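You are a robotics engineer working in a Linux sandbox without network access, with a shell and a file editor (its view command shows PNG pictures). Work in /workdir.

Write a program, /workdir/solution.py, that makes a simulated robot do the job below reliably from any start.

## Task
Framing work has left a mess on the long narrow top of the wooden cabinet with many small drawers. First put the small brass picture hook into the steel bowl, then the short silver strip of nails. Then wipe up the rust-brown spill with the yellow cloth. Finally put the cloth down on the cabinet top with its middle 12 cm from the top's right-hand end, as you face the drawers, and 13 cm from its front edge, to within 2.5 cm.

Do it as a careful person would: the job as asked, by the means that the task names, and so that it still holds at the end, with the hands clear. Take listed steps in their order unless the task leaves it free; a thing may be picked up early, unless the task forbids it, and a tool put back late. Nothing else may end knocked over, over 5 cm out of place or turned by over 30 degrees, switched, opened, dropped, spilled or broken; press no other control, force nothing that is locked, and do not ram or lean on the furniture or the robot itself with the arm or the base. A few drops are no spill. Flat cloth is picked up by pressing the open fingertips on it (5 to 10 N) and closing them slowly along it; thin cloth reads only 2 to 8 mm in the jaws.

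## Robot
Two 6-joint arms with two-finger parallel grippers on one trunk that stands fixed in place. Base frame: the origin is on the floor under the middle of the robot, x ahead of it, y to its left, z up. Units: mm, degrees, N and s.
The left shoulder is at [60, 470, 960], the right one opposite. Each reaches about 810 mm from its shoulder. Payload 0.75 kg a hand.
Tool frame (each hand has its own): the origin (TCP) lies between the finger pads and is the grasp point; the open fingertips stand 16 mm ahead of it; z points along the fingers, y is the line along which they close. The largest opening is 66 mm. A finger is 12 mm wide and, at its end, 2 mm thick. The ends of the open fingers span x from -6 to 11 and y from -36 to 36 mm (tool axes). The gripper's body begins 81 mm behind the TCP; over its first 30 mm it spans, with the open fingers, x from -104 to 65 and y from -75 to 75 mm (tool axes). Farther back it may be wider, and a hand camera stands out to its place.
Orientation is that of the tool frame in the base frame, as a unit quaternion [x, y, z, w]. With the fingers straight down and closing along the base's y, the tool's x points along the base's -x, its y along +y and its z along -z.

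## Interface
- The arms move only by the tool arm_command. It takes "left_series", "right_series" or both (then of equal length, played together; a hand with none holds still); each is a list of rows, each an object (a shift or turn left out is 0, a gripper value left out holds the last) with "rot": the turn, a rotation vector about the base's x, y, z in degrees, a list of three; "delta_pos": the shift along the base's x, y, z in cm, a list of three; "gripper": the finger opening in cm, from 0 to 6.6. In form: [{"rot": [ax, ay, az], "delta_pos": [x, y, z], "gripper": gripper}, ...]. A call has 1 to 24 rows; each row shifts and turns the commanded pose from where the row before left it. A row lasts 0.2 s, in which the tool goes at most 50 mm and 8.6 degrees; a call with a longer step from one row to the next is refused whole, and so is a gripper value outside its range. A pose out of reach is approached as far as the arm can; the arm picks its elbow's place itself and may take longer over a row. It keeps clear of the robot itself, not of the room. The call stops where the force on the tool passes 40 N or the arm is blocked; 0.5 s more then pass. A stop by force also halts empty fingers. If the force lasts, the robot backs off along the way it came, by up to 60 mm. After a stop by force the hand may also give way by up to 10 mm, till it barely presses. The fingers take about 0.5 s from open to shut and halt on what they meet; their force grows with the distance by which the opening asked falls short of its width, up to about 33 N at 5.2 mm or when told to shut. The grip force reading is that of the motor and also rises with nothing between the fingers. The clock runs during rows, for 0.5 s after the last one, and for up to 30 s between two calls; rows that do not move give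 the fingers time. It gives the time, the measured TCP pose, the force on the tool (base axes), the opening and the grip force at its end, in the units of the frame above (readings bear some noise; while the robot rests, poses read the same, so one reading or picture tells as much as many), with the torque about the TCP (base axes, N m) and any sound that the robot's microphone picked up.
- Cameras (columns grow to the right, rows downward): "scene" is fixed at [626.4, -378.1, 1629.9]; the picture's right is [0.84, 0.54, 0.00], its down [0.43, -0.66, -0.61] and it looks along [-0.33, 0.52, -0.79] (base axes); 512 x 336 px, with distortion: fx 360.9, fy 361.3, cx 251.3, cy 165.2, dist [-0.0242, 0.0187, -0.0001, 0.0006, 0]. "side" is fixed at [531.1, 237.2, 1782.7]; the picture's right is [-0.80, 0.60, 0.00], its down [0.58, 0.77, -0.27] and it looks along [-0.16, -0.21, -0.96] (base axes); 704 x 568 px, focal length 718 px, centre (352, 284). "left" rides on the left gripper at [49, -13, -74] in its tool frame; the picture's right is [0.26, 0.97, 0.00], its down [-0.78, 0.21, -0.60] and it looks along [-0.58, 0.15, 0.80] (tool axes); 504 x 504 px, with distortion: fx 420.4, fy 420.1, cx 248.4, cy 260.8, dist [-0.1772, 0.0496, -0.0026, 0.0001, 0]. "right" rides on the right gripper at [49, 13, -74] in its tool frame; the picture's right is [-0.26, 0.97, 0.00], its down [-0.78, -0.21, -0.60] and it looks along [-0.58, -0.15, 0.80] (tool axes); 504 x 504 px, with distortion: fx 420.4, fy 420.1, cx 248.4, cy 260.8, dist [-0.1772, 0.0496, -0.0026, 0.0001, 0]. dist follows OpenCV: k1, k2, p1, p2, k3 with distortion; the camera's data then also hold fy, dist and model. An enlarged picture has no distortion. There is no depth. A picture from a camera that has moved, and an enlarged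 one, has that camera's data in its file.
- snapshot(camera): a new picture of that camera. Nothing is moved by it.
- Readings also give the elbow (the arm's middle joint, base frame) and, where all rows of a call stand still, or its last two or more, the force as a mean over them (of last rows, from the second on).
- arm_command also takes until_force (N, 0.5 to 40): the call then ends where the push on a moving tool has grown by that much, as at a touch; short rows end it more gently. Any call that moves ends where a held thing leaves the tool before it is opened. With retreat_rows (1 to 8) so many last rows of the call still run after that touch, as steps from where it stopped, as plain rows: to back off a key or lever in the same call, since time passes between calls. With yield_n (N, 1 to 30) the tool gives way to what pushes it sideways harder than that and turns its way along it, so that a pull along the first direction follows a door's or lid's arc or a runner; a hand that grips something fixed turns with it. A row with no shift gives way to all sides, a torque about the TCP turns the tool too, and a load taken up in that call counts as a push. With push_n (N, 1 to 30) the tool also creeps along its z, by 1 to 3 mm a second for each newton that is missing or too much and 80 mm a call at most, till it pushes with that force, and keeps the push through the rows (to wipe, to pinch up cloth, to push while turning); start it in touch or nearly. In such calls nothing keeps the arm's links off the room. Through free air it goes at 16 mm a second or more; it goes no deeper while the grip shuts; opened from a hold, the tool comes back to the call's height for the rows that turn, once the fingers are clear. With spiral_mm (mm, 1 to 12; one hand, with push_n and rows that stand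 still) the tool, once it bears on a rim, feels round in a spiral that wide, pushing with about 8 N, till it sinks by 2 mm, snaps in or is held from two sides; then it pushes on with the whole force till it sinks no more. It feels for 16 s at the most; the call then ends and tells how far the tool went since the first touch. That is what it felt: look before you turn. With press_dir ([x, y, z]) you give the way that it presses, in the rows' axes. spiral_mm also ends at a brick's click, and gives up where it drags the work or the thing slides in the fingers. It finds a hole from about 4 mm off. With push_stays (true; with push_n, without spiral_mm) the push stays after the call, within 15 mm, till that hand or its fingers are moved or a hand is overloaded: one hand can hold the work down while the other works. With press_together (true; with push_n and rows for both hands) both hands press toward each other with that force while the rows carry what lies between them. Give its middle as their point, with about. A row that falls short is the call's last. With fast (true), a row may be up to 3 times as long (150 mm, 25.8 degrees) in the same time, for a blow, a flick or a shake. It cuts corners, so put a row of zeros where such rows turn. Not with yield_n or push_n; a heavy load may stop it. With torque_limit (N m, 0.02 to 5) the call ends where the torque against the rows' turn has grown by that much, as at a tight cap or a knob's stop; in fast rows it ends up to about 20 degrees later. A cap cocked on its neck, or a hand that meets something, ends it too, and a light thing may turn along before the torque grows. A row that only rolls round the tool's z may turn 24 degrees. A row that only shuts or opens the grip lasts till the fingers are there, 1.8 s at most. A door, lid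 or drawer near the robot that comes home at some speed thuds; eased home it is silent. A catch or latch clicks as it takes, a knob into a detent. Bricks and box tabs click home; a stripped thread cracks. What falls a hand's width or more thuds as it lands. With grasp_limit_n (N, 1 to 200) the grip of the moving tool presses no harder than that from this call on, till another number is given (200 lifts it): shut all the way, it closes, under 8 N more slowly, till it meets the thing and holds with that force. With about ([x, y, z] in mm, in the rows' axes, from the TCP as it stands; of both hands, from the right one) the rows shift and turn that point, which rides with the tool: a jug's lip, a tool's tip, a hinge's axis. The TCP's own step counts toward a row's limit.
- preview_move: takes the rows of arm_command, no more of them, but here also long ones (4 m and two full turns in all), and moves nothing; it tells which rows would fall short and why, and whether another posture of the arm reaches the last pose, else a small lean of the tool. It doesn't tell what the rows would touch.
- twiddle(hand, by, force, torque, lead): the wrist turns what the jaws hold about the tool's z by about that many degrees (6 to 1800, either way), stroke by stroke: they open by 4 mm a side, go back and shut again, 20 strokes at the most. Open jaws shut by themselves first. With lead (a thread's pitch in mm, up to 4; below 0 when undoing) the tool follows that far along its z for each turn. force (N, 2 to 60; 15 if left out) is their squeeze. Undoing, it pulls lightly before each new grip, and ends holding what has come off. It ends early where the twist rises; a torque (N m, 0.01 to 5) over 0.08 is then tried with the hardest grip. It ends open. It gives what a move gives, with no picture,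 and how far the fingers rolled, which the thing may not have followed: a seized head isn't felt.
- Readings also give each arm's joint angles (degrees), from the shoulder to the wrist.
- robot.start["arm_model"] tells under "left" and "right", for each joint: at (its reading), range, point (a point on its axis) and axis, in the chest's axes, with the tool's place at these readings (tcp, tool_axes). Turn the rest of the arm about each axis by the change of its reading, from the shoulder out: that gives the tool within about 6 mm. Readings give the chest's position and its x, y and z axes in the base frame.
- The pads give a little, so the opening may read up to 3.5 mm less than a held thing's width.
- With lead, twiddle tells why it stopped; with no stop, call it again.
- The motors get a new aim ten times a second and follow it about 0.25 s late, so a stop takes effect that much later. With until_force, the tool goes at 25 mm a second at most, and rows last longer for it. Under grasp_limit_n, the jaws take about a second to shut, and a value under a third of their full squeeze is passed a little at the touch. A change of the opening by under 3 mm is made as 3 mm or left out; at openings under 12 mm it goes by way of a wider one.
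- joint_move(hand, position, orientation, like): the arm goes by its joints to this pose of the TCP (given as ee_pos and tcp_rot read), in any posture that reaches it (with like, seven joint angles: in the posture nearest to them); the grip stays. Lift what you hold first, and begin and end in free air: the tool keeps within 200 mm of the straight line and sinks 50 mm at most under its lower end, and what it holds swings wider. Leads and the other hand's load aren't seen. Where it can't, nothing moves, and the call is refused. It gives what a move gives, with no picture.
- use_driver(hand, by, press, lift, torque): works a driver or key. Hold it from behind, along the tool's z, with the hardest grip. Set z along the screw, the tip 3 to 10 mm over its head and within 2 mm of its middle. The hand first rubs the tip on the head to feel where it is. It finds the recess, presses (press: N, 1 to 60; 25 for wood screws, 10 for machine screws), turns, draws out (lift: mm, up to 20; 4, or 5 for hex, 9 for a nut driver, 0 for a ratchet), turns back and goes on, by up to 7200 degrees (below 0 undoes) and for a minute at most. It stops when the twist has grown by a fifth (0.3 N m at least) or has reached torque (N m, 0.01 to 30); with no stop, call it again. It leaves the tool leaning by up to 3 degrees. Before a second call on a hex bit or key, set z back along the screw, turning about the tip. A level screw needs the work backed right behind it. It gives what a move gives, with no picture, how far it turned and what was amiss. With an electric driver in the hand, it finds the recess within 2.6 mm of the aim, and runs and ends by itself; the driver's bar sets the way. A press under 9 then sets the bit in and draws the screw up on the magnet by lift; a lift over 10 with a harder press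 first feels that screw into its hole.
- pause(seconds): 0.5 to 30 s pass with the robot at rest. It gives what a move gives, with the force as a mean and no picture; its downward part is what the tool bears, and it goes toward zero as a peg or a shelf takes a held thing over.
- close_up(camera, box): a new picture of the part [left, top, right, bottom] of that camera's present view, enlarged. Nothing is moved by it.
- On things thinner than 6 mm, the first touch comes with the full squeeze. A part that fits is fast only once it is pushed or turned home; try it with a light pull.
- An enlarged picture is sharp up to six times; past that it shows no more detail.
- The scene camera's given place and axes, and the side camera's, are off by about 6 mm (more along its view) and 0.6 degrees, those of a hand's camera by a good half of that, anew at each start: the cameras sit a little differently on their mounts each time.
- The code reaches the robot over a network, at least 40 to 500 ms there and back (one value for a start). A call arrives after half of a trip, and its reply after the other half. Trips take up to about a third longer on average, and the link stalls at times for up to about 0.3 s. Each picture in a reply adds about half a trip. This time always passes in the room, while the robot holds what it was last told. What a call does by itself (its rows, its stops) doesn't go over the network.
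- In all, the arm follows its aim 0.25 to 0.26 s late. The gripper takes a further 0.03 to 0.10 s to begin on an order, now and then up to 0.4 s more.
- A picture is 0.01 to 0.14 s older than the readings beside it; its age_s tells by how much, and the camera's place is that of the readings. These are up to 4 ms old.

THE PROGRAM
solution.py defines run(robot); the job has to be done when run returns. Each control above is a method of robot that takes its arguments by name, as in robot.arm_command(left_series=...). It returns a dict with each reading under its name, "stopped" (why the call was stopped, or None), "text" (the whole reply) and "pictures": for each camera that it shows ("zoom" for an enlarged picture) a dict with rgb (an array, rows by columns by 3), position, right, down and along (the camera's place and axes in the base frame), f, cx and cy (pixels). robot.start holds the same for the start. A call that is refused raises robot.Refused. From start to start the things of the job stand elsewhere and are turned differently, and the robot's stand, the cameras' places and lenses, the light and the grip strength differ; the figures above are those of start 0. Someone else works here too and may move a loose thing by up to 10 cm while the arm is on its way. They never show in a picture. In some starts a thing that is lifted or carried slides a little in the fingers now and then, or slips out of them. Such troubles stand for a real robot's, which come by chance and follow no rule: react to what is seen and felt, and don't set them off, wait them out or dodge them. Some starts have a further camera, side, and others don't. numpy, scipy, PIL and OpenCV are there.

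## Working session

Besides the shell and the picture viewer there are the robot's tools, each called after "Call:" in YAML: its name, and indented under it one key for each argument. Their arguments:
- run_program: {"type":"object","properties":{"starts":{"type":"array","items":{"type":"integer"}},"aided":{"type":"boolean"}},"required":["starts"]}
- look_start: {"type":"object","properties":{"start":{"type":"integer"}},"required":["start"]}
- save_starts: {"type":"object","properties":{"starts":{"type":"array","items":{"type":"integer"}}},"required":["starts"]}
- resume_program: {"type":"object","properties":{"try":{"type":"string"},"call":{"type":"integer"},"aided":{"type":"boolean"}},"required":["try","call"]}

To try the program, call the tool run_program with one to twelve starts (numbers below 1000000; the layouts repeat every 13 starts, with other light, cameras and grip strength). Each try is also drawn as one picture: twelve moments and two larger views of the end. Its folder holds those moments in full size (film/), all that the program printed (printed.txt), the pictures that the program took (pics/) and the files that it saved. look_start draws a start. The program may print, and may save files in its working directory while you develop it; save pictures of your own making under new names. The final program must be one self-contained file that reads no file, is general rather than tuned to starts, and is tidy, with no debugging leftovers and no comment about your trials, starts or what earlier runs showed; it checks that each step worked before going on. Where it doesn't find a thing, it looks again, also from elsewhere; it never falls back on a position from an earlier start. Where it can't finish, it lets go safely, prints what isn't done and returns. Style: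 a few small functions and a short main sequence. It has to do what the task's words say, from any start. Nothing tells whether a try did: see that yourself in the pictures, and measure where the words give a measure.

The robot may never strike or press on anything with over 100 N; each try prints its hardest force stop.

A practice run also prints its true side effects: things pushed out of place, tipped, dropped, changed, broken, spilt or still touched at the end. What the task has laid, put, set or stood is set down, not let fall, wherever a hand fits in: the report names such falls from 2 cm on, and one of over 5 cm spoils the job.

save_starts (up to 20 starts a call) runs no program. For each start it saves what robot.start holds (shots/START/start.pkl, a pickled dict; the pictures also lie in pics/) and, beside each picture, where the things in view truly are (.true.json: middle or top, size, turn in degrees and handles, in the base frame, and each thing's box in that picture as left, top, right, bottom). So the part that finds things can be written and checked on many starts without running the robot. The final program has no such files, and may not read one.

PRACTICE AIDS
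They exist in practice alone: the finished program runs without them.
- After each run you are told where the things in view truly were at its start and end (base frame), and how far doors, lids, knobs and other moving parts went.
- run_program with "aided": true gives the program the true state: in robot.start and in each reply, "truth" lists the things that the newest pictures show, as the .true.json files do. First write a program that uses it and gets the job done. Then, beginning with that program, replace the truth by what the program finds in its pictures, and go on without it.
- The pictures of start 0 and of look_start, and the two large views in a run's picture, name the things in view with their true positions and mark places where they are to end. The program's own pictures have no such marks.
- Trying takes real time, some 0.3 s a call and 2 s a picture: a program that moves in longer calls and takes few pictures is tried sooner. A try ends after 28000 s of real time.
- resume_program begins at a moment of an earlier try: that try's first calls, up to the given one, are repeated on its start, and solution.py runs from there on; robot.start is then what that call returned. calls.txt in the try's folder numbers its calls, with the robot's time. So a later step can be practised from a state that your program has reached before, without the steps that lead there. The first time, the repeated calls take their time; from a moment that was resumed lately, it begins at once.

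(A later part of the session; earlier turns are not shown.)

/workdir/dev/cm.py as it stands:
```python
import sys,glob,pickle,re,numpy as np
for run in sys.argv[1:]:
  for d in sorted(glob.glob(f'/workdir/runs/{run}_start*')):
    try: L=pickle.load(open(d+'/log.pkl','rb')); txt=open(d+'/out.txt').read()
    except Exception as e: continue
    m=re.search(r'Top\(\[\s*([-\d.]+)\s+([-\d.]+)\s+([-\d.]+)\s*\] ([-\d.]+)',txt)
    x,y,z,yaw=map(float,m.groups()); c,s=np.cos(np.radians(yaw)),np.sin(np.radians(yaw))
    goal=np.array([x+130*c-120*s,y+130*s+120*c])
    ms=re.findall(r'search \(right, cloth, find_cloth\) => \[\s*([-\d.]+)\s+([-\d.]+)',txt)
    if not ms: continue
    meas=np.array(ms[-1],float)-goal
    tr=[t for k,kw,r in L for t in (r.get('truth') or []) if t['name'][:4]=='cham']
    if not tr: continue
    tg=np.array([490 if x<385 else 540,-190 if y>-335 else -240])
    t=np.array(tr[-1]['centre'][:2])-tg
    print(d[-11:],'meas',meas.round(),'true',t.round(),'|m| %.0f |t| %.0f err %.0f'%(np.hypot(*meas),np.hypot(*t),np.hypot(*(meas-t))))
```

Call:
run_program:
  starts: [105,118,200,201,202,203,204,205,206,207,208,209]
  aided: true

```text
start 105: the program ran to its end; ended at 219 s after 146 calls; force stops 0; side effects: none; picture: runs/027_start105/film.png
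truly, at the start (base frame, mm): picture hook middle [473.0, 122.0, 865.0], turned 140.0 degrees; weighing bowl middle [577.0, 275.0, 888.0], turned 91.0 degrees; nail strip middle [423.0, 54.0, 863.0], turned -111.0 degrees; chamois cloth middle [543.0, -123.0, 859.0], its own corners [[465.0, -40.0, 864.0], [460.0, -196.0, 859.0], [617.0, -204.0, 860.0], [622.0, -46.0, 859.0]], 100% lying open; glaze library top top [540.0, 500.0, 858.0], turned -90.0 degrees; deep teal drawer middle [497.0, 105.0, 780.0], slid to 0.0 (shut 0.0, open 172.0); deep black drawer middle [497.0, 263.0, 780.0], slid to 0.0 (shut 0.0, open 172.0); deep cream drawer middle [497.0, -53.0, 780.0], slid to 0.0 (shut 0.0, open 172.0); deep grey drawer middle [497.0, -211.0, 780.0], slid to 0.0 (shut 0.0, open 172.0)
truly, at the end (base frame, mm): picture hook middle [563.0, 277.0, 871.0], turned 163.0 degrees; weighing bowl middle [564.0, 268.0, 888.0], turned 94.0 degrees; nail strip middle [548.0, 263.0, 869.0], turned -19.0 degrees; chamois cloth middle [543.0, -178.0, 860.0], its own corners [[467.0, -95.0, 863.0], [460.0, -250.0, 859.0], [612.0, -261.0, 860.0], [624.0, -104.0, 859.0]], 100% lying open; glaze library top top [540.0, 500.0, 858.0], turned -90.0 degrees; deep grey drawer middle [497.0, -211.0, 780.0], slid to 0.0 (shut 0.0, open 172.0); deep teal drawer middle [497.0, 105.0, 780.0], slid to 0.0 (shut 0.0, open 172.0); deep cream drawer middle [497.0, -53.0, 780.0], slid to 0.0 (shut 0.0, open 172.0); deep black drawer middle [497.0, 263.0, 780.0], slid to 0.0 (shut 0.0, open 172.0)
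truly, parts that move: deep teal drawer slides from 0 (shut) to 172 (open) mm: 0 at the start, 0 to 0 on the way, 0 at the end; deep black drawer slides from 0 (shut) to 172 (open) mm: 0 at the start, 0 to 0 on the way, 0 at the end; deep cream drawer slides from 0 (shut) to 172 (open) mm: 0 at the start, 0 to 0 on the way, 0 at the end; deep grey drawer slides from 0 (shut) to 172 (open) mm: 0 at the start, 0 to 0 on the way, 0 at the end; mid grey drawer slides from 0 (shut) to 172 (open) mm: 0 at the start, 0 to 0 on the way, 0 at the end; mid cream drawer slides from 0 (shut) to 172 (open) mm: 0 at the start, 0 to 0 on the way, 0 at the end; mid teal drawer slides from 0 (shut) to 172 (open) mm: 0 at the start, 0 to 0 on the way, 0 at the end; mid black drawer slides from 0 (shut) to 172 (open) mm: 0 at the start, 0 to 0 on the way, 0 at the end
All done.

start 118: the program ran to its end; ended at 218 s after 134 calls; force stops 0; side effects: none; picture: runs/027_start118/film.png
truly, at the start (base frame, mm): picture hook middle [473.0, 122.0, 865.0], turned 140.0 degrees; weighing bowl middle [577.0, 275.0, 888.0], turned 91.0 degrees; nail strip middle [423.0, 54.0, 863.0], turned -111.0 degrees; chamois cloth middle [543.0, -123.0, 859.0], its own corners [[465.0, -40.0, 864.0], [460.0, -196.0, 859.0], [617.0, -204.0, 860.0], [622.0, -47.0, 859.0]], 100% lying open; glaze library top top [540.0, 500.0, 858.0], turned -90.0 degrees; deep cream drawer middle [497.0, -53.0, 780.0], slid to 0.0 (shut 0.0, open 172.0); deep teal drawer middle [497.0, 105.0, 780.0], slid to 0.0 (shut 0.0, open 172.0); deep black drawer middle [497.0, 263.0, 780.0], slid to 0.0 (shut 0.0, open 172.0); deep grey drawer middle [497.0, -211.0, 780.0], slid to 0.0 (shut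 0.0, open 172.0)
truly, at the end (base frame, mm): picture hook middle [565.0, 281.0, 871.0], turned 161.0 degrees; weighing bowl middle [566.0, 269.0, 888.0], turned 95.0 degrees; nail strip middle [565.0, 263.0, 869.0], turned -22.0 degrees; chamois cloth middle [543.0, -184.0, 862.0], its own corners [[463.0, -112.0, 861.0], [463.0, -257.0, 872.0], [615.0, -262.0, 859.0], [618.0, -105.0, 859.0]], 96% lying open; glaze library top top [540.0, 500.0, 858.0], turned -90.0 degrees; deep teal drawer middle [497.0, 105.0, 780.0], slid to 0.0 (shut 0.0, open 172.0); deep grey drawer middle [497.0, -211.0, 780.0], slid to 0.0 (shut 0.0, open 172.0); deep cream drawer middle [497.0, -53.0, 780.0], slid to 0.0 (shut 0.0, open 172.0); deep black drawer middle [497.0, 263.0, 780.0], slid to 0.0 (shut 0.0, open 172.0)
truly, parts that move: deep cream drawer slides from 0 (shut) to 172 (open) mm: 0 at the start, 0 to 0 on the way, 0 at the end; deep teal drawer slides from 0 (shut) to 172 (open) mm: 0 at the start, 0 to 0 on the way, 0 at the end; deep black drawer slides from 0 (shut) to 172 (open) mm: 0 at the start, 0 to 0 on the way, 0 at the end; deep grey drawer slides from 0 (shut) to 172 (open) mm: 0 at the start, 0 to 0 on the way, 0 at the end; mid grey drawer slides from 0 (shut) to 172 (open) mm: 0 at the start, 0 to 0 on the way, 0 at the end; mid cream drawer slides from 0 (shut) to 172 (open) mm: 0 at the start, 0 to 0 on the way, 0 at the end; mid teal drawer slides from 0 (shut) to 172 (open) mm: 0 at the start, 0 to 0 on the way, 0 at the end; mid black drawer slides from 0 (shut) to 172 (open) mm: 0 at the start, 0 to 0 on the way, 0 at the end
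All done.

start 200: the program ran to its end; ended at 168 s after 109 calls; force stops 0; side effects: none; picture: runs/027_start200/film.png
truly, at the start (base frame, mm): picture hook middle [380.0, 231.0, 865.0], turned 40.0 degrees; weighing bowl middle [533.0, 204.0, 888.0], turned -17.0 degrees; nail strip middle [386.0, -9.0, 863.0], turned 50.0 degrees; chamois cloth middle [493.0, -123.0, 859.0], its own corners [[415.0, -40.0, 864.0], [410.0, -196.0, 859.0], [567.0, -204.0, 860.0], [572.0, -47.0, 859.0]], 100% lying open; glaze library top top [490.0, 500.0, 858.0], turned -90.0 degrees; deep teal drawer middle [447.0, 105.0, 780.0], slid to 0.0 (shut 0.0, open 172.0); deep black drawer middle [447.0, 263.0, 780.0], slid to 0.0 (shut 0.0, open 172.0); deep cream drawer middle [447.0, -53.0, 780.0], slid to 0.0 (shut 0.0, open 172.0); deep grey drawer middle [447.0, -211.0, 780.0], slid to 0.0 (shut 0.0, open 172.0); deep red drawer middle [447.0, 421.0, 780.0], slid to 0.0 (shut 0.0, open 172.0); mid teal drawer middle [447.0, 105.0, 687.0], slid to 0.0 (shut 0.0, open 172.0); mid black drawer middle [447.0, 263.0, 687.0], slid to 0.0 (shut 0.0, open 172.0)
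truly, at the end (base frame, mm): picture hook middle [540.0, 228.0, 871.0], turned -29.0 degrees; weighing bowl middle [538.0, 213.0, 888.0], turned -16.0 degrees; nail strip middle [535.0, 201.0, 869.0], turned 152.0 degrees; chamois cloth middle [491.0, -191.0, 863.0], its own corners [[433.0, -100.0, 863.0], [402.0, -253.0, 860.0], [557.0, -275.0, 859.0], [566.0, -122.0, 878.0]], 94% lying open; glaze library top top [490.0, 500.0, 858.0], turned -90.0 degrees; deep teal drawer middle [447.0, 105.0, 780.0], slid to 0.0 (shut 0.0, open 172.0); deep black drawer middle [447.0, 263.0, 780.0], slid to 0.0 (shut 0.0, open 172.0); deep cream drawer middle [447.0, -53.0, 780.0], slid to 0.0 (shut 0.0, open 172.0); deep grey drawer middle [447.0, -211.0, 780.0], slid to 0.0 (shut 0.0, open 172.0); mid teal drawer middle [447.0, 105.0, 687.0], slid to 0.0 (shut 0.0, open 172.0)
truly, parts that move: deep teal drawer slides from 0 (shut) to 172 (open) mm: 0 at the start, 0 to 0 on the way, 0 at the end; deep black drawer slides from 0 (shut) to 172 (open) mm: 0 at the start, 0 to 0 on the way, 0 at the end; deep cream drawer slides from 0 (shut) to 172 (open) mm: 0 at the start, 0 to 0 on the way, 0 at the end; deep grey drawer slides from 0 (shut) to 172 (open) mm: 0 at the start, 0 to 0 on the way, 0 at the end; deep red drawer slides from 0 (shut) to 172 (open) mm: 0 at the start, 0 to 0 on the way, 0 at the end; mid teal drawer slides from 0 (shut) to 172 (open) mm: 0 at the start, 0 to 0 on the way, 0 at the end; mid black drawer slides from 0 (shut) to 172 (open) mm: 0 at the start, 0 to 0 on the way, 0 at the end; mid grey drawer slides from 0 (shut) to 172 (open) mm: 0 at the start, 0 to 0 on the way, 0 at the end
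All done.

start 201: the program ran to its end; ended at 253 s after 128 calls; force stops 0; side effects: none; picture: runs/027_start201/film.png
truly, at the start (base frame, mm): picture hook middle [427.0, 187.0, 865.0], turned 27.0 degrees; weighing bowl middle [559.0, 206.0, 888.0], turned 121.0 degrees; nail strip middle [452.0, -72.0, 863.0], turned -22.0 degrees; chamois cloth middle [543.0, -173.0, 859.0], its own corners [[465.0, -90.0, 864.0], [460.0, -246.0, 859.0], [617.0, -254.0, 860.0], [622.0, -97.0, 859.0]], 100% lying open; glaze library top top [540.0, 450.0, 858.0], turned -90.0 degrees; deep teal drawer middle [497.0, 55.0, 780.0], slid to 0.0 (shut 0.0, open 172.0); deep black drawer middle [497.0, 213.0, 780.0], slid to 0.0 (shut 0.0, open 172.0); deep cream drawer middle [497.0, -103.0, 780.0], slid to 0.0 (shut 0.0, open 172.0); deep grey drawer middle [497.0, -261.0, 780.0], slid to 0.0 (shut 0.0, open 172.0)
truly, at the end (base frame, mm): picture hook middle [556.0, 218.0, 871.0], turned -26.0 degrees; weighing bowl middle [553.0, 203.0, 888.0], turned 121.0 degrees; nail strip middle [539.0, 200.0, 869.0], turned -26.0 degrees; chamois cloth middle [545.0, -240.0, 861.0], its own corners [[463.0, -167.0, 862.0], [467.0, -312.0, 874.0], [618.0, -318.0, 859.0], [620.0, -161.0, 859.0]], 98% lying open; glaze library top top [540.0, 450.0, 858.0], turned -90.0 degrees; deep teal drawer middle [497.0, 55.0, 780.0], slid to 0.0 (shut 0.0, open 172.0); deep black drawer middle [497.0, 213.0, 780.0], slid to 0.0 (shut 0.0, open 172.0); deep grey drawer middle [497.0, -261.0, 780.0], slid to 0.0 (shut 0.0, open 172.0); deep cream drawer middle [497.0, -103.0, 780.0], slid to 0.0 (shut 0.0, open 172.0)
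truly, parts that move: deep teal drawer slides from 0 (shut) to 172 (open) mm: 0 at the start, 0 to 0 on the way, 0 at the end; deep black drawer slides from 0 (shut) to 172 (open) mm: 0 at the start, 0 to 0 on the way, 0 at the end; deep cream drawer slides from 0 (shut) to 172 (open) mm: 0 at the start, 0 to 0 on the way, 0 at the end; deep grey drawer slides from 0 (shut) to 172 (open) mm: 0 at the start, 0 to 0 on the way, 0 at the end; mid grey drawer slides from 0 (shut) to 172 (open) mm: 0 at the start, 0 to 0 on the way, 0 at the end; mid cream drawer slides from 0 (shut) to 172 (open) mm: 0 at the start, 0 to 0 on the way, 0 at the end; mid teal drawer slides from 0 (shut) to 172 (open) mm: 0 at the start, 0 to 0 on the way, 0 at the end; mid black drawer slides from 0 (shut) to 172 (open) mm: 0 at the start, 0 to 0 on the way, 0 at the end
All done.

start 202: the program ran to its end; ended at 188 s after 120 calls; force stops 0; side effects: none; picture: runs/027_start202/film.png
truly, at the start (base frame, mm): picture hook middle [394.0, 68.0, 865.0], turned -129.0 degrees; weighing bowl middle [442.0, 223.0, 888.0], turned -142.0 degrees; nail strip middle [444.0, -68.0, 863.0], turned -5.0 degrees; chamois cloth middle [493.0, -173.0, 859.0], its own corners [[415.0, -90.0, 864.0], [410.0, -246.0, 859.0], [567.0, -254.0, 860.0], [572.0, -96.0, 859.0]], 100% lying open; glaze library top top [490.0, 450.0, 858.0], turned -90.0 degrees; deep teal drawer middle [447.0, 55.0, 780.0], slid to 0.0 (shut 0.0, open 172.0); deep cream drawer middle [447.0, -103.0, 780.0], slid to 0.0 (shut 0.0, open 172.0); deep black drawer middle [447.0, 213.0, 780.0], slid to 0.0 (shut 0.0, open 172.0); deep grey drawer middle [447.0, -261.0, 780.0], slid to 0.0 (shut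 0.0, open 172.0)
truly, at the end (base frame, mm): picture hook middle [453.0, 241.0, 871.0], turned -34.0 degrees; weighing bowl middle [446.0, 228.0, 888.0], turned -142.0 degrees; nail strip middle [442.0, 218.0, 869.0], turned -33.0 degrees; chamois cloth middle [495.0, -223.0, 864.0], its own corners [[414.0, -159.0, 860.0], [415.0, -290.0, 868.0], [564.0, -302.0, 859.0], [570.0, -145.0, 859.0]], 93% lying open; glaze library top top [490.0, 450.0, 858.0], turned -90.0 degrees; deep teal drawer middle [447.0, 55.0, 780.0], slid to 0.0 (shut 0.0, open 172.0); deep black drawer middle [447.0, 213.0, 780.0], slid to 0.0 (shut 0.0, open 172.0); deep grey drawer middle [447.0, -261.0, 780.0], slid to 0.0 (shut 0.0, open 172.0); deep cream drawer middle [447.0, -103.0, 780.0], slid to 0.0 (shut 0.0, open 172.0); deep red drawer middle [447.0, 371.0, 780.0], slid to 0.0 (shut 0.0, open 172.0); mid teal drawer middle [447.0, 55.0, 687.0], slid to 0.0 (shut 0.0, open 172.0); mid black drawer middle [447.0, 213.0, 687.0], slid to 0.0 (shut 0.0, open 172.0)
truly, parts that move: deep teal drawer slides from 0 (shut) to 172 (open) mm: 0 at the start, 0 to 0 on the way, 0 at the end; deep cream drawer slides from 0 (shut) to 172 (open) mm: 0 at the start, 0 to 0 on the way, 0 at the end; deep black drawer slides from 0 (shut) to 172 (open) mm: 0 at the start, 0 to 0 on the way, 0 at the end; deep grey drawer slides from 0 (shut) to 172 (open) mm: 0 at the start, 0 to 0 on the way, 0 at the end; mid grey drawer slides from 0 (shut) to 172 (open) mm: 0 at the start, 0 to 0 on the way, 0 at the end; mid cream drawer slides from 0 (shut) to 172 (open) mm: 0 at the start, 0 to 0 on the way, 0 at the end; soft grey drawer slides from 0 (shut) to 172 (open) mm: 0 at the start, 0 to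 0 on the way, 0 at the end; deep red drawer slides from 0 (shut) to 172 (open) mm: 0 at the start, 0 to 0 on the way, 0 at the end
All done.

start 203: the program ran to its end; ended at 211 s after 114 calls; force stops 0; side effects: none; picture: runs/027_start203/film.png
truly, at the start (base frame, mm): picture hook middle [510.0, 176.0, 865.0], turned 100.0 degrees; weighing bowl middle [520.0, 287.0, 888.0], turned -111.0 degrees; nail strip middle [456.0, 32.0, 863.0], turned 125.0 degrees; chamois cloth middle [543.0, -123.0, 859.0], its own corners [[465.0, -40.0, 864.0], [460.0, -196.0, 859.0], [617.0, -204.0, 860.0], [622.0, -46.0, 859.0]], 100% lying open; glaze library top top [540.0, 500.0, 858.0], turned -90.0 degrees; deep black drawer middle [497.0, 263.0, 780.0], slid to 0.0 (shut 0.0, open 172.0); deep teal drawer middle [497.0, 105.0, 780.0], slid to 0.0 (shut 0.0, open 172.0); deep cream drawer middle [497.0, -53.0, 780.0], slid to 0.0 (shut 0.0, open 172.0); deep grey drawer middle [497.0, -211.0, 780.0], slid to 0.0 (shut 0.0, open 172.0); deep red drawer middle [497.0, 421.0, 780.0], slid to 0.0 (shut 0.0, open 172.0)
truly, at the end (base frame, mm): picture hook middle [524.0, 303.0, 871.0], turned 158.0 degrees; weighing bowl middle [520.0, 289.0, 888.0], turned -112.0 degrees; nail strip middle [514.0, 283.0, 869.0], turned 158.0 degrees; chamois cloth middle [539.0, -190.0, 862.0], its own corners [[469.0, -107.0, 862.0], [450.0, -254.0, 859.0], [600.0, -277.0, 860.0], [624.0, -122.0, 859.0]], 98% lying open; deep teal drawer middle [497.0, 105.0, 780.0], slid to 0.0 (shut 0.0, open 172.0); deep grey drawer middle [497.0, -211.0, 780.0], slid to 0.0 (shut 0.0, open 172.0); deep black drawer middle [497.0, 263.0, 780.0], slid to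 0.0 (shut 0.0, open 172.0); deep cream drawer middle [497.0, -53.0, 780.0], slid to 0.0 (shut 0.0, open 172.0)
truly, parts that move: deep black drawer slides from 0 (shut) to 172 (open) mm: 0 at the start, 0 to 0 on the way, 0 at the end; deep teal drawer slides from 0 (shut) to 172 (open) mm: 0 at the start, 0 to 0 on the way, 0 at the end; deep cream drawer slides from 0 (shut) to 172 (open) mm: 0 at the start, 0 to 0 on the way, 0 at the end; deep grey drawer slides from 0 (shut) to 172 (open) mm: 0 at the start, 0 to 0 on the way, 0 at the end; deep red drawer slides from 0 (shut) to 172 (open) mm: 0 at the start, 0 to 0 on the way, 0 at the end; mid grey drawer slides from 0 (shut) to 172 (open) mm: 0 at the start, 0 to 0 on the way, 0 at the end; mid cream drawer slides from 0 (shut) to 172 (open) mm: 0 at the start, 0 to 0 on the way, 0 at the end; mid teal drawer slides from 0 (shut) to 172 (open) mm: 0 at the start, 0 to 0 on the way, 0 at the end
All done.

start 204: the program ran to its end; ended at 228 s after 127 calls; force stops 0; side effects: none; picture: runs/027_start204/film.png
truly, at the start (base frame, mm): picture hook middle [431.0, 102.0, 865.0], turned 17.0 degrees; weighing bowl middle [587.0, 189.0, 888.0], turned 48.0 degrees; nail strip middle [444.0, 34.0, 863.0], turned -59.0 degrees; chamois cloth middle [543.0, -173.0, 859.0], its own corners [[465.0, -90.0, 864.0], [460.0, -246.0, 859.0], [617.0, -254.0, 860.0], [622.0, -96.0, 859.0]], 100% lying open; glaze library top top [540.0, 450.0, 858.0], turned -90.0 degrees; deep cream drawer middle [497.0, -103.0, 780.0], slid to 0.0 (shut 0.0, open 172.0); deep teal drawer middle [497.0, 55.0, 780.0], slid to 0.0 (shut 0.0, open 172.0); deep black drawer middle [497.0, 213.0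, 780.0], slid to 0.0 (shut 0.0, open 172.0); deep grey drawer middle [497.0, -261.0, 780.0], slid to 0.0 (shut 0.0, open 172.0)
truly, at the end (base frame, mm): picture hook middle [578.0, 216.0, 871.0], turned -8.0 degrees; weighing bowl middle [584.0, 190.0, 888.0], turned 45.0 degrees; nail strip middle [575.0, 187.0, 869.0], turned -28.0 degrees; chamois cloth middle [543.0, -237.0, 861.0], its own corners [[456.0, -172.0, 862.0], [467.0, -314.0, 865.0], [621.0, -310.0, 859.0], [612.0, -153.0, 859.0]], 97% lying open; glaze library top top [540.0, 450.0, 858.0], turned -90.0 degrees; deep teal drawer middle [497.0, 55.0, 780.0], slid to 0.0 (shut 0.0, open 172.0); deep black drawer middle [497.0, 213.0, 780.0], slid to 0.0 (shut 0.0, open 172.0); deep grey drawer middle [497.0, -261.0, 780.0], slid to 0.0 (shut 0.0, open 172.0); deep cream drawer middle [497.0, -103.0, 780.0], slid to 0.0 (shut 0.0, open 172.0)
truly, parts that move: deep cream drawer slides from 0 (shut) to 172 (open) mm: 0 at the start, 0 to 0 on the way, 0 at the end; deep teal drawer slides from 0 (shut) to 172 (open) mm: 0 at the start, 0 to 0 on the way, 0 at the end; deep black drawer slides from 0 (shut) to 172 (open) mm: 0 at the start, 0 to 0 on the way, 0 at the end; deep grey drawer slides from 0 (shut) to 172 (open) mm: 0 at the start, 0 to 0 on the way, 0 at the end; mid grey drawer slides from 0 (shut) to 172 (open) mm: 0 at the start, 0 to 0 on the way, 0 at the end; mid cream drawer slides from 0 (shut) to 172 (open) mm: 0 at the start, 0 to 0 on the way, 0 at the end; deep red drawer slides from 0 (shut) to 172 (open) mm: 0 at the start, 0 to 0 on the way, 0 at the end; mid teal drawer slides from 0 (shut) to 172 (open) mm: 0 at the start, 0 to 0 on the way, 0 at the end
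All done.

start 205: the program ran to its end; ended at 180 s after 108 calls; force stops 0; side effects: none; picture: runs/027_start205/film.png
truly, at the start (base frame, mm): picture hook middle [412.0, 87.0, 865.0], turned 5.0 degrees; weighing bowl middle [487.0, 209.0, 888.0], turned -18.0 degrees; nail strip middle [385.0, 16.0, 863.0], turned 99.0 degrees; chamois cloth middle [493.0, -173.0, 859.0], its own corners [[415.0, -90.0, 864.0], [410.0, -246.0, 859.0], [567.0, -254.0, 860.0], [572.0, -96.0, 859.0]], 100% lying open; glaze library top top [490.0, 450.0, 858.0], turned -90.0 degrees; deep teal drawer middle [447.0, 55.0, 780.0], slid to 0.0 (shut 0.0, open 172.0); deep cream drawer middle [447.0, -103.0, 780.0], slid to 0.0 (shut 0.0, open 172.0); deep black drawer middle [447.0, 213.0, 780.0], slid to 0.0 (shut 0.0, open 172.0); deep grey drawer middle [447.0, -261.0, 780.0], slid to 0.0 (shut 0.0, open 172.0)
truly, at the end (base frame, mm): picture hook middle [493.0, 231.0, 871.0], turned -33.0 degrees; weighing bowl middle [488.0, 217.0, 888.0], turned -17.0 degrees; nail strip middle [483.0, 209.0, 869.0], turned 147.0 degrees; chamois cloth middle [492.0, -241.0, 863.0], its own corners [[433.0, -151.0, 863.0], [402.0, -304.0, 859.0], [557.0, -325.0, 859.0], [567.0, -171.0, 879.0]], 94% lying open; glaze library top top [490.0, 450.0, 858.0], turned -90.0 degrees; deep teal drawer middle [447.0, 55.0, 780.0], slid to 0.0 (shut 0.0, open 172.0); deep black drawer middle [447.0, 213.0, 780.0], slid to 0.0 (shut 0.0, open 172.0); deep grey drawer middle [447.0, -261.0, 780.0], slid to 0.0 (shut 0.0, open 172.0); deep cream drawer middle [447.0, -103.0, 780.0], slid to 0.0 (shut 0.0, open 172.0); deep red drawer middle [447.0, 371.0, 780.0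], slid to 0.0 (shut 0.0, open 172.0)
truly, parts that move: deep teal drawer slides from 0 (shut) to 172 (open) mm: 0 at the start, 0 to 0 on the way, 0 at the end; deep cream drawer slides from 0 (shut) to 172 (open) mm: 0 at the start, 0 to 0 on the way, 0 at the end; deep black drawer slides from 0 (shut) to 172 (open) mm: 0 at the start, 0 to 0 on the way, 0 at the end; deep grey drawer slides from 0 (shut) to 172 (open) mm: 0 at the start, 0 to 0 on the way, 0 at the end; mid grey drawer slides from 0 (shut) to 172 (open) mm: 0 at the start, 0 to 0 on the way, 0 at the end; mid cream drawer slides from 0 (shut) to 172 (open) mm: 0 at the start, 0 to 0 on the way, 0 at the end; soft grey drawer slides from 0 (shut) to 172 (open) mm: 0 at the start, 0 to 0 on the way, 0 at the end; mid teal drawer slides from 0 (shut) to 172 (open) mm: 0 at the start, 0 to 0 on the way, 0 at the end
All done.

start 206: the program ran to its end; ended at 184 s after 113 calls; force stops 0; side effects: none; picture: runs/027_start206/film.png
truly, at the start (base frame, mm): picture hook middle [451.0, 78.0, 865.0], turned 65.0 degrees; weighing bowl middle [433.0, 255.0, 888.0], turned -166.0 degrees; nail strip middle [386.0, 107.0, 863.0], turned -125.0 degrees; chamois cloth middle [493.0, -173.0, 859.0], its own corners [[415.0, -90.0, 864.0], [410.0, -246.0, 859.0], [567.0, -254.0, 860.0], [572.0, -97.0, 859.0]], 100% lying open; glaze library top top [490.0, 450.0, 858.0], turned -90.0 degrees; deep cream drawer middle [447.0, -103.0, 780.0], slid to 0.0 (shut 0.0, open 172.0); deep teal drawer middle [447.0, 55.0, 780.0], slid to 0.0 (shut 0.0, open 172.0); deep black drawer middle [447.0, 213.0, 780.0], slid to 0.0 (shut 0.0, open 172.0); deep grey drawer middle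 [447.0, -261.0, 780.0], slid to 0.0 (shut 0.0, open 172.0)
truly, at the end (base frame, mm): picture hook middle [447.0, 275.0, 871.0], turned 120.0 degrees; weighing bowl middle [426.0, 258.0, 888.0], turned -169.0 degrees; nail strip middle [421.0, 252.0, 869.0], turned -29.0 degrees; chamois cloth middle [495.0, -238.0, 863.0], its own corners [[432.0, -152.0, 863.0], [410.0, -306.0, 859.0], [566.0, -316.0, 859.0], [566.0, -161.0, 871.0]], 94% lying open; glaze library top top [490.0, 450.0, 858.0], turned -90.0 degrees; deep teal drawer middle [447.0, 55.0, 780.0], slid to 0.0 (shut 0.0, open 172.0); deep black drawer middle [447.0, 213.0, 780.0], slid to 0.0 (shut 0.0, open 172.0); deep grey drawer middle [447.0, -261.0, 780.0], slid to 0.0 (shut 0.0, open 172.0); deep cream drawer middle [447.0, -103.0, 780.0], slid to 0.0 (shut 0.0, open 172.0); deep red drawer middle [447.0, 371.0, 780.0], slid to 0.0 (shut 0.0, open 172.0); mid teal drawer middle [447.0, 55.0, 687.0], slid to 0.0 (shut 0.0, open 172.0)
truly, parts that move: deep cream drawer slides from 0 (shut) to 172 (open) mm: 0 at the start, 0 to 0 on the way, 0 at the end; deep teal drawer slides from 0 (shut) to 172 (open) mm: 0 at the start, 0 to 0 on the way, 0 at the end; deep black drawer slides from 0 (shut) to 172 (open) mm: 0 at the start, 0 to 0 on the way, 0 at the end; deep grey drawer slides from 0 (shut) to 172 (open) mm: 0 at the start, 0 to 0 on the way, 0 at the end; mid grey drawer slides from 0 (shut) to 172 (open) mm: 0 at the start, 0 to 0 on the way, 0 at the end; mid cream drawer slides from 0 (shut) to 172 (open) mm: 0 at the start, 0 to 0 on the way, 0 at the end; soft grey drawer slides from 0 (shut) to 172 (open) mm: 0 at the start, 0 to 0 on the way, 0 at the end; deep red drawer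 slides from 0 (shut) to 172 (open) mm: 0 at the start, 0 to 0 on the way, 0 at the end
All done.

start 207: the program ran to its end; ended at 225 s after 129 calls; force stops 0; side effects: none; picture: runs/027_start207/film.png
truly, at the start (base frame, mm): picture hook middle [425.0, -36.0, 865.0], turned 146.0 degrees; weighing bowl middle [416.0, 211.0, 888.0], turned -179.0 degrees; nail strip middle [400.0, 25.0, 863.0], turned 17.0 degrees; chamois cloth middle [493.0, -173.0, 859.0], its own corners [[415.0, -90.0, 864.0], [410.0, -246.0, 859.0], [567.0, -254.0, 860.0], [572.0, -96.0, 859.0]], 100% lying open; glaze library top top [490.0, 450.0, 858.0], turned -90.0 degrees; deep teal drawer middle [447.0, 55.0, 780.0], slid to 0.0 (shut 0.0, open 172.0); deep cream drawer middle [447.0, -103.0, 780.0], slid to 0.0 (shut 0.0, open 172.0); deep black drawer middle [447.0, 213.0, 780.0], slid to 0.0 (shut 0.0, open 172.0); deep grey drawer middle [447.0, -261.0, 780.0], slid to 0.0 (shut 0.0, open 172.0)
truly, at the end (base frame, mm): picture hook middle [421.0, 226.0, 871.0], turned 136.0 degrees; weighing bowl middle [414.0, 216.0, 888.0], turned 176.0 degrees; nail strip middle [409.0, 209.0, 869.0], turned -37.0 degrees; chamois cloth middle [491.0, -243.0, 862.0], its own corners [[426.0, -156.0, 862.0], [402.0, -308.0, 859.0], [555.0, -328.0, 859.0], [568.0, -172.0, 869.0]], 97% lying open; glaze library top top [490.0, 450.0, 858.0], turned -90.0 degrees; deep teal drawer middle [447.0, 55.0, 780.0], slid to 0.0 (shut 0.0, open 172.0); deep black drawer middle [447.0, 213.0, 780.0], slid to 0.0 (shut 0.0, open 172.0); deep grey drawer middle [447.0, -261.0, 780.0], slid to 0.0 (shut 0.0, open 172.0); deep cream drawer middle [447.0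, -103.0, 780.0], slid to 0.0 (shut 0.0, open 172.0); deep red drawer middle [447.0, 371.0, 780.0], slid to 0.0 (shut 0.0, open 172.0)
truly, parts that move: deep teal drawer slides from 0 (shut) to 172 (open) mm: 0 at the start, 0 to 0 on the way, 0 at the end; deep cream drawer slides from 0 (shut) to 172 (open) mm: 0 at the start, 0 to 0 on the way, 0 at the end; deep black drawer slides from 0 (shut) to 172 (open) mm: 0 at the start, 0 to 0 on the way, 0 at the end; deep grey drawer slides from 0 (shut) to 172 (open) mm: 0 at the start, 0 to 0 on the way, 0 at the end; mid grey drawer slides from 0 (shut) to 172 (open) mm: 0 at the start, 0 to 0 on the way, 0 at the end; mid cream drawer slides from 0 (shut) to 172 (open) mm: 0 at the start, 0 to 0 on the way, 0 at the end; soft grey drawer slides from 0 (shut) to 172 (open) mm: 0 at the start, 0 to 0 on the way, 0 at the end; deep red drawer slides from 0 (shut) to 172 (open) mm: 0 at the start, 0 to 0 on the way, 0 at the end
All done.

start 208: the program ran to its end; ended at 236 s after 134 calls; force stops 0; side effects: none; picture: runs/027_start208/film.png
truly, at the start (base frame, mm): picture hook middle [386.0, 118.0, 865.0], turned -131.0 degrees; weighing bowl middle [523.0, 264.0, 888.0], turned -70.0 degrees; nail strip middle [441.0, 110.0, 863.0], turned 78.0 degrees; chamois cloth middle [493.0, -123.0, 859.0], its own corners [[415.0, -40.0, 864.0], [410.0, -196.0, 859.0], [567.0, -204.0, 860.0], [572.0, -47.0, 859.0]], 100% lying open; glaze library top top [490.0, 500.0, 858.0], turned -90.0 degrees; deep black drawer middle [447.0, 263.0, 780.0], slid to 0.0 (shut 0.0, open 172.0); deep teal drawer middle [447.0, 105.0, 780.0], slid to 0.0 (shut 0.0, open 172.0); deep cream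 drawer middle [447.0, -53.0, 780.0], slid to 0.0 (shut 0.0, open 172.0); deep grey drawer middle [447.0, -211.0, 780.0], slid to 0.0 (shut 0.0, open 172.0); deep red drawer middle [447.0, 421.0, 780.0], slid to 0.0 (shut 0.0, open 172.0)
truly, at the end (base frame, mm): picture hook middle [526.0, 276.0, 871.0], turned -24.0 degrees; weighing bowl middle [523.0, 264.0, 888.0], turned -70.0 degrees; nail strip middle [516.0, 256.0, 869.0], turned 155.0 degrees; chamois cloth middle [492.0, -187.0, 863.0], its own corners [[413.0, -116.0, 861.0], [411.0, -257.0, 875.0], [562.0, -267.0, 859.0], [568.0, -110.0, 859.0]], 95% lying open; glaze library top top [490.0, 500.0, 858.0], turned -90.0 degrees; deep teal drawer middle [447.0, 105.0, 780.0], slid to 0.0 (shut 0.0, open 172.0); deep grey drawer middle [447.0, -211.0, 780.0], slid to 0.0 (shut 0.0, open 172.0); deep black drawer middle [447.0, 263.0, 780.0], slid to 0.0 (shut 0.0, open 172.0); deep cream drawer middle [447.0, -53.0, 780.0], slid to 0.0 (shut 0.0, open 172.0); mid teal drawer middle [447.0, 105.0, 687.0], slid to 0.0 (shut 0.0, open 172.0)
truly, parts that move: deep black drawer slides from 0 (shut) to 172 (open) mm: 0 at the start, 0 to 0 on the way, 0 at the end; deep teal drawer slides from 0 (shut) to 172 (open) mm: 0 at the start, 0 to 0 on the way, 0 at the end; deep cream drawer slides from 0 (shut) to 172 (open) mm: 0 at the start, 0 to 0 on the way, 0 at the end; deep grey drawer slides from 0 (shut) to 172 (open) mm: 0 at the start, 0 to 0 on the way, 0 at the end; deep red drawer slides from 0 (shut) to 172 (open) mm: 0 at the start, 0 to 0 on the way, 0 at the end; mid grey drawer slides from 0 (shut) to 172 (open) mm: 0 at the start, 0 to 0 on the way, 0 at the end; mid cream drawer slides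 from 0 (shut) to 172 (open) mm: 0 at the start, 0 to 0 on the way, 0 at the end; mid teal drawer slides from 0 (shut) to 172 (open) mm: 0 at the start, 0 to 0 on the way, 0 at the end
All done.

start 209: the program ran to its end; ended at 217 s after 129 calls; force stops 0; side effects: none; picture: runs/027_start209/film.png
truly, at the start (base frame, mm): picture hook middle [473.0, 122.0, 865.0], turned 140.0 degrees; weighing bowl middle [577.0, 275.0, 888.0], turned 91.0 degrees; nail strip middle [423.0, 54.0, 863.0], turned -111.0 degrees; chamois cloth middle [543.0, -123.0, 859.0], its own corners [[465.0, -40.0, 864.0], [460.0, -196.0, 859.0], [617.0, -204.0, 860.0], [622.0, -46.0, 859.0]], 100% lying open; glaze library top top [540.0, 500.0, 858.0], turned -90.0 degrees; deep teal drawer middle [497.0, 105.0, 780.0], slid to 0.0 (shut 0.0, open 172.0); deep cream drawer middle [497.0, -53.0, 780.0], slid to 0.0 (shut 0.0, open 172.0); deep grey drawer middle [497.0, -211.0, 780.0], slid to 0.0 (shut 0.0, open 172.0); deep black drawer middle [497.0, 263.0, 780.0], slid to 0.0 (shut 0.0, open 172.0)
truly, at the end (base frame, mm): picture hook middle [565.0, 275.0, 871.0], turned 165.0 degrees; weighing bowl middle [568.0, 266.0, 888.0], turned 95.0 degrees; nail strip middle [570.0, 253.0, 869.0], turned -20.0 degrees; chamois cloth middle [543.0, -182.0, 861.0], its own corners [[463.0, -107.0, 862.0], [465.0, -257.0, 869.0], [615.0, -261.0, 860.0], [619.0, -105.0, 859.0]], 98% lying open; glaze library top top [540.0, 500.0, 858.0], turned -90.0 degrees; deep grey drawer middle [497.0, -211.0, 780.0], slid to 0.0 (shut 0.0, open 172.0); deep teal drawer middle [497.0, 105.0, 780.0], slid to 0.0 (shut 0.0, open 172.0); deep cream drawer middle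 [497.0, -53.0, 780.0], slid to 0.0 (shut 0.0, open 172.0); deep black drawer middle [497.0, 263.0, 780.0], slid to 0.0 (shut 0.0, open 172.0)
truly, parts that move: deep teal drawer slides from 0 (shut) to 172 (open) mm: 0 at the start, 0 to 0 on the way, 0 at the end; deep cream drawer slides from 0 (shut) to 172 (open) mm: 0 at the start, 0 to 0 on the way, 0 at the end; deep grey drawer slides from 0 (shut) to 172 (open) mm: 0 at the start, 0 to 0 on the way, 0 at the end; deep black drawer slides from 0 (shut) to 172 (open) mm: 0 at the start, 0 to 0 on the way, 0 at the end; mid grey drawer slides from 0 (shut) to 172 (open) mm: 0 at the start, 0 to 0 on the way, 0 at the end; mid cream drawer slides from 0 (shut) to 172 (open) mm: 0 at the start, 0 to 0 on the way, 0 at the end; mid teal drawer slides from 0 (shut) to 172 (open) mm: 0 at the start, 0 to 0 on the way, 0 at the end; mid black drawer slides from 0 (shut) to 172 (open) mm: 0 at the start, 0 to 0 on the way, 0 at the end
All done.
```

```bash
cd /workdir && python3 dev/sm.py 027 | grep top | cut -c1-230; python3 dev/cm.py 027; for s in 105 118 209; do echo == $s; grep -E '^straddle|^pick_up|g 0.0 p None' runs/027_start$s/out.txt | sed 's/ g None//; s/  */ /g' | cut -c1-150; done
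```

```text
105(1) top[ 0.  1. 10.] 0.9 258.5 stops 0 |B .16x .39 .45 .34 .35 .49 .46 .55 |H .82 .80 .01x .82 .84 .93 |N .84 .67 .79 .80 |in .71 .82 |pinch 1 wipes 1 cloth [-2. 16.]
118(1) top[2. 2. 8.] 0.8 257.9 stops 0 |B .16x .49 .50 .50 .49 .53 |H .79 .80 .89 |N .85 .66 .05x .52 .69 .87 |in .71 .88 |pinch 1 wipes 1 cloth [1. 9.]
200(5) top[-7. -4. -2.] -1.2 259.9 stops 0 |B .32 .50 .44 .42 .46 |H .86 .84 .83 |N .91 .65 .44 |in .85 .77 |pinch 1 wipes 1 cloth [  7. -10.]
201(6) top[ 1. -2.  2.] 0.2 256.1 stops 0 |B .29x .64 .56 .54 .57 .68 |H .85 .84 .67 |N .00x .00x .42 .02x .91 .84 .68 |in .83 .78 |pinch 1 wipes 1 cloth [ 2. -2.]
202(7) top[-7.  2. -4.] -0.8 261.7 stops 0 |B .75 .57 .74 .49 .68 |H .87 .88 .88 |N .00x .00x .00x .91 .61 .48 .60 |in .85 .73 |pinch 1 wipes 1 cloth [ -3. -15.]
203(8) top[-4. -2. -4.] -0.1 256.0 stops 0 |B .19x .63 .58 .78 .59 .82 |H .92 .76 .60 |N .88 .86 .79 |in .78 .84 |pinch 1 wipes 1 cloth [-1.  0.]
204(9) top[-5. -2. -1.] 0.0 257.7 stops 0 |B .39 .40 .42 .45 .42 |H .87 .06x .88 .72 .70 .71 .73 |N .88 .89 .87 |in .85 .74 |pinch 1 wipes 1 cloth [3. 4.]
205(10) top[ 2.  4. -6.] 0.0 263.9 stops 0 |B .72 .59 .76 .57 .76 |H .86 .86 .72 |N .89 .89 .72 |in .85 .77 |pinch 1 wipes 1 cloth [ 6. -6.]
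206(11) top[4. 1. 9.] 0.2 254.9 stops 0 |B .38 .63 .83 .56 .82 |H .88 .71 .75 |N .82 .67 .81 |in .75 .84 |pinch 1 wipes 1 cloth [ 4. -3.]
207(12) top[-3.  1. -3.] -0.2 259.9 stops 0 |B .83 .59 .72 .54 .77 |H .00x .00x .00x .86 .89 .79 |N .85 .08x .00x .17x .87 .82 .68 |in .79 .72 |pinch 1 wipes 1 cloth [ 3. -4.]
208(0) top[-1. -4.  4.] 0.2 259.4 stops 0 |B .36 .46 .59 .49 .56 |H .85 .90 .87 |N .83 .85 .02x .74 .82 .88 |in .82 .78 |pinch 1 wipes 1 cloth [3. 1.]
209(1) top[ 1. -4.  9.] 0.4 258.5 stops 0 |B .15x .42 .50 .38 .34 .42 .53 .51 |H .82 .06x .80 .73 .84 |N .84 .65 .72 |in .68 .87 |pinch 1 wipes 1 cloth [1. 9.]
27_start105 meas [-1. 14.] true [ 3. 12.] |m| 14 |t| 12 err 4
27_start118 meas [2. 7.] true [3. 6.] |m| 7 |t| 7 err 1
27_start200 meas [ 4. -8.] true [ 1. -1.] |m| 9 |t| 1 err 7
27_start201 meas [ 2. -3.] true [5. 0.] |m| 3 |t| 5 err 4
27_start202 meas [ -5. -13.] true [ 5. 17.] |m| 14 |t| 18 err 32
27_start203 meas [-1.  0.] true [-1.  0.] |m| 1 |t| 1 err 1
27_start204 meas [3. 4.] true [3. 3.] |m| 5 |t| 4 err 1
27_start205 meas [ 6. -6.] true [ 2. -1.] |m| 8 |t| 2 err 6
27_start206 meas [ 4. -4.] true [5. 2.] |m| 5 |t| 5 err 6
27_start207 meas [ 3. -4.] true [ 1. -3.] |m| 5 |t| 3 err 2
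27_start208 meas [3. 0.] true [2. 3.] |m| 3 |t| 4 err 3
27_start209 meas [2. 8.] true [3. 8.] |m| 9 |t| 9 err 1
== 105
 #2 t3.1 r n3 d [0 0 0] g 0.0 p None -> [ 320.5 -198.1 1105.4] [15.2 -0. 7.1] F [ 8 10 5] w 0.0 
 #14 t14.2 l n3 d [0 0 0] g 0.0 p None -> [ 318.2 111.2 1091.6] [-15. -0.2 7.8] F [-6 9 -6] w 0.0 
straddle (left, pictu, ([464.1 132. 868.1], 140.91), [-39.7 0. 10. ]) => True [1.1s]
 #39 t45.2 l n6 d [0 0 0] g 0.0 p None -> [465.2 122.7 852.8] [-40.1 -0.2 10.7] F [-9 5 4] w 0.0 
straddle (left, pictu, ([481.9 206.3 868.1], 140.91), [-37.4 0. 0. ]) => True [1.7s]
 #58 t70.0 l n6 d [0 0 0] g 0.0 p None -> [481.4 200.5 854.9] [-37.6 -0.2 0.7] F [-2 0 8] w 12.8 
pick_up (left, pictu, ([471.2 128.1 868.1], 140.91)) => True [7.1s]
straddle (left, strip, ([423. 72.4 868.1], 70.91), [-103.4 -4. 25. ]) => True [3.2s]
 #99 t130.2 l n6 d [0 0 0] g 0.0 p None -> [421.3 46.8 852.2] [-103. -2.3 25.7] F [-5 6 4] w 10.9 
pick_up (left, strip, ([425.2 58.4 868.1], 70.91)) => True [4.5s]
== 118
 #2 t3.1 r n3 d [0 0 0] g 0.0 p None -> [ 320.6 -198.3 1107.6] [15.3 -0. 7.2] F [5 7 2] w 0.0 
 #14 t15.6 l n3 d [0 0 0] g 0.0 p None -> [ 318.2 111.9 1090.4] [-14.9 0. 8. ] F [-7 12 -8] w 0.0 
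straddle (left, pictu, ([467.4 132.4 866.2], 140.85), [-39.6 0. 10. ]) => True [1.2s]
 #39 t48.8 l n6 d [0 0 0] g 0.0 p None -> [469.9 124.5 853.8] [-39.4 -0.4 11. ] F [ 3 -5 9] w 12.9 
pick_up (left, pictu, ([473.5 127.4 866.2], 140.85)) => True [2.5s]
straddle (left, strip, ([425.3 72.7 866.2], 70.85), [-98.3 -4. 25. ]) => True [1.8s]
 #68 t100.0 l n6 d [0 0 0] g 0.0 p None -> [425.7 66.7 852.1] [-97.9 -4. 25.4] F [0 2 7] w 0.0 
straddle (left, strip, ([494.4 65.8 866.2], 70.85), [-93.3 8. 25. ]) => True [2.6s]
 #87 t128.4 l n6 d [0 0 0] g 0.0 p None -> [494.8 57. 850.8] [-92.9 8.5 25.6] F [-6 7 2] w 10.8 
pick_up (left, strip, ([427.5 57.8 866.2], 70.85)) => True [9.8s]
== 209
 #2 t3.1 r n3 d [0 0 0] g 0.0 p None -> [ 320.1 -197. 1107.7] [15.2 0.1 7.2] F [10 13 9] w 0.0 
 #14 t15.3 l n3 d [0 0 0] g 0.0 p None -> [ 316.9 110.9 1092.2] [-15. -0.3 7.7] F [-9 13 -8] w 0.0 
pick_up (left, pictu, ([476.4 123.6 867. ], 140.42)) => False [2.0s]
straddle (left, pictu, ([462.6 229.5 867. ], 140.42), [-41.7 0. 5. ]) => True [1.7s]
 #48 t66.8 l n6 d [0 0 0] g 0.0 p None -> [464.3 223.3 856. ] [-42.2 -0.5 5.7] F [-1 -2 9] w 13.1 
pick_up (left, pictu, ([464.7 220.5 867. ], 140.42)) => True [3.6s]
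straddle (left, strip, ([425.8 71.2 867. ], 65.42), [-103.1 -4. 30. ]) => True [1.7s]
 #82 t125.6 l n6 d [0 0 0] g 0.0 p None -> [428.7 63.8 855. ] [-102.8 -2.5 30.8] F [ 7 -3 7] w 10.9 
pick_up (left, strip, ([430.9 56.2 867. ], 70.42)) => True [3.1s]
```

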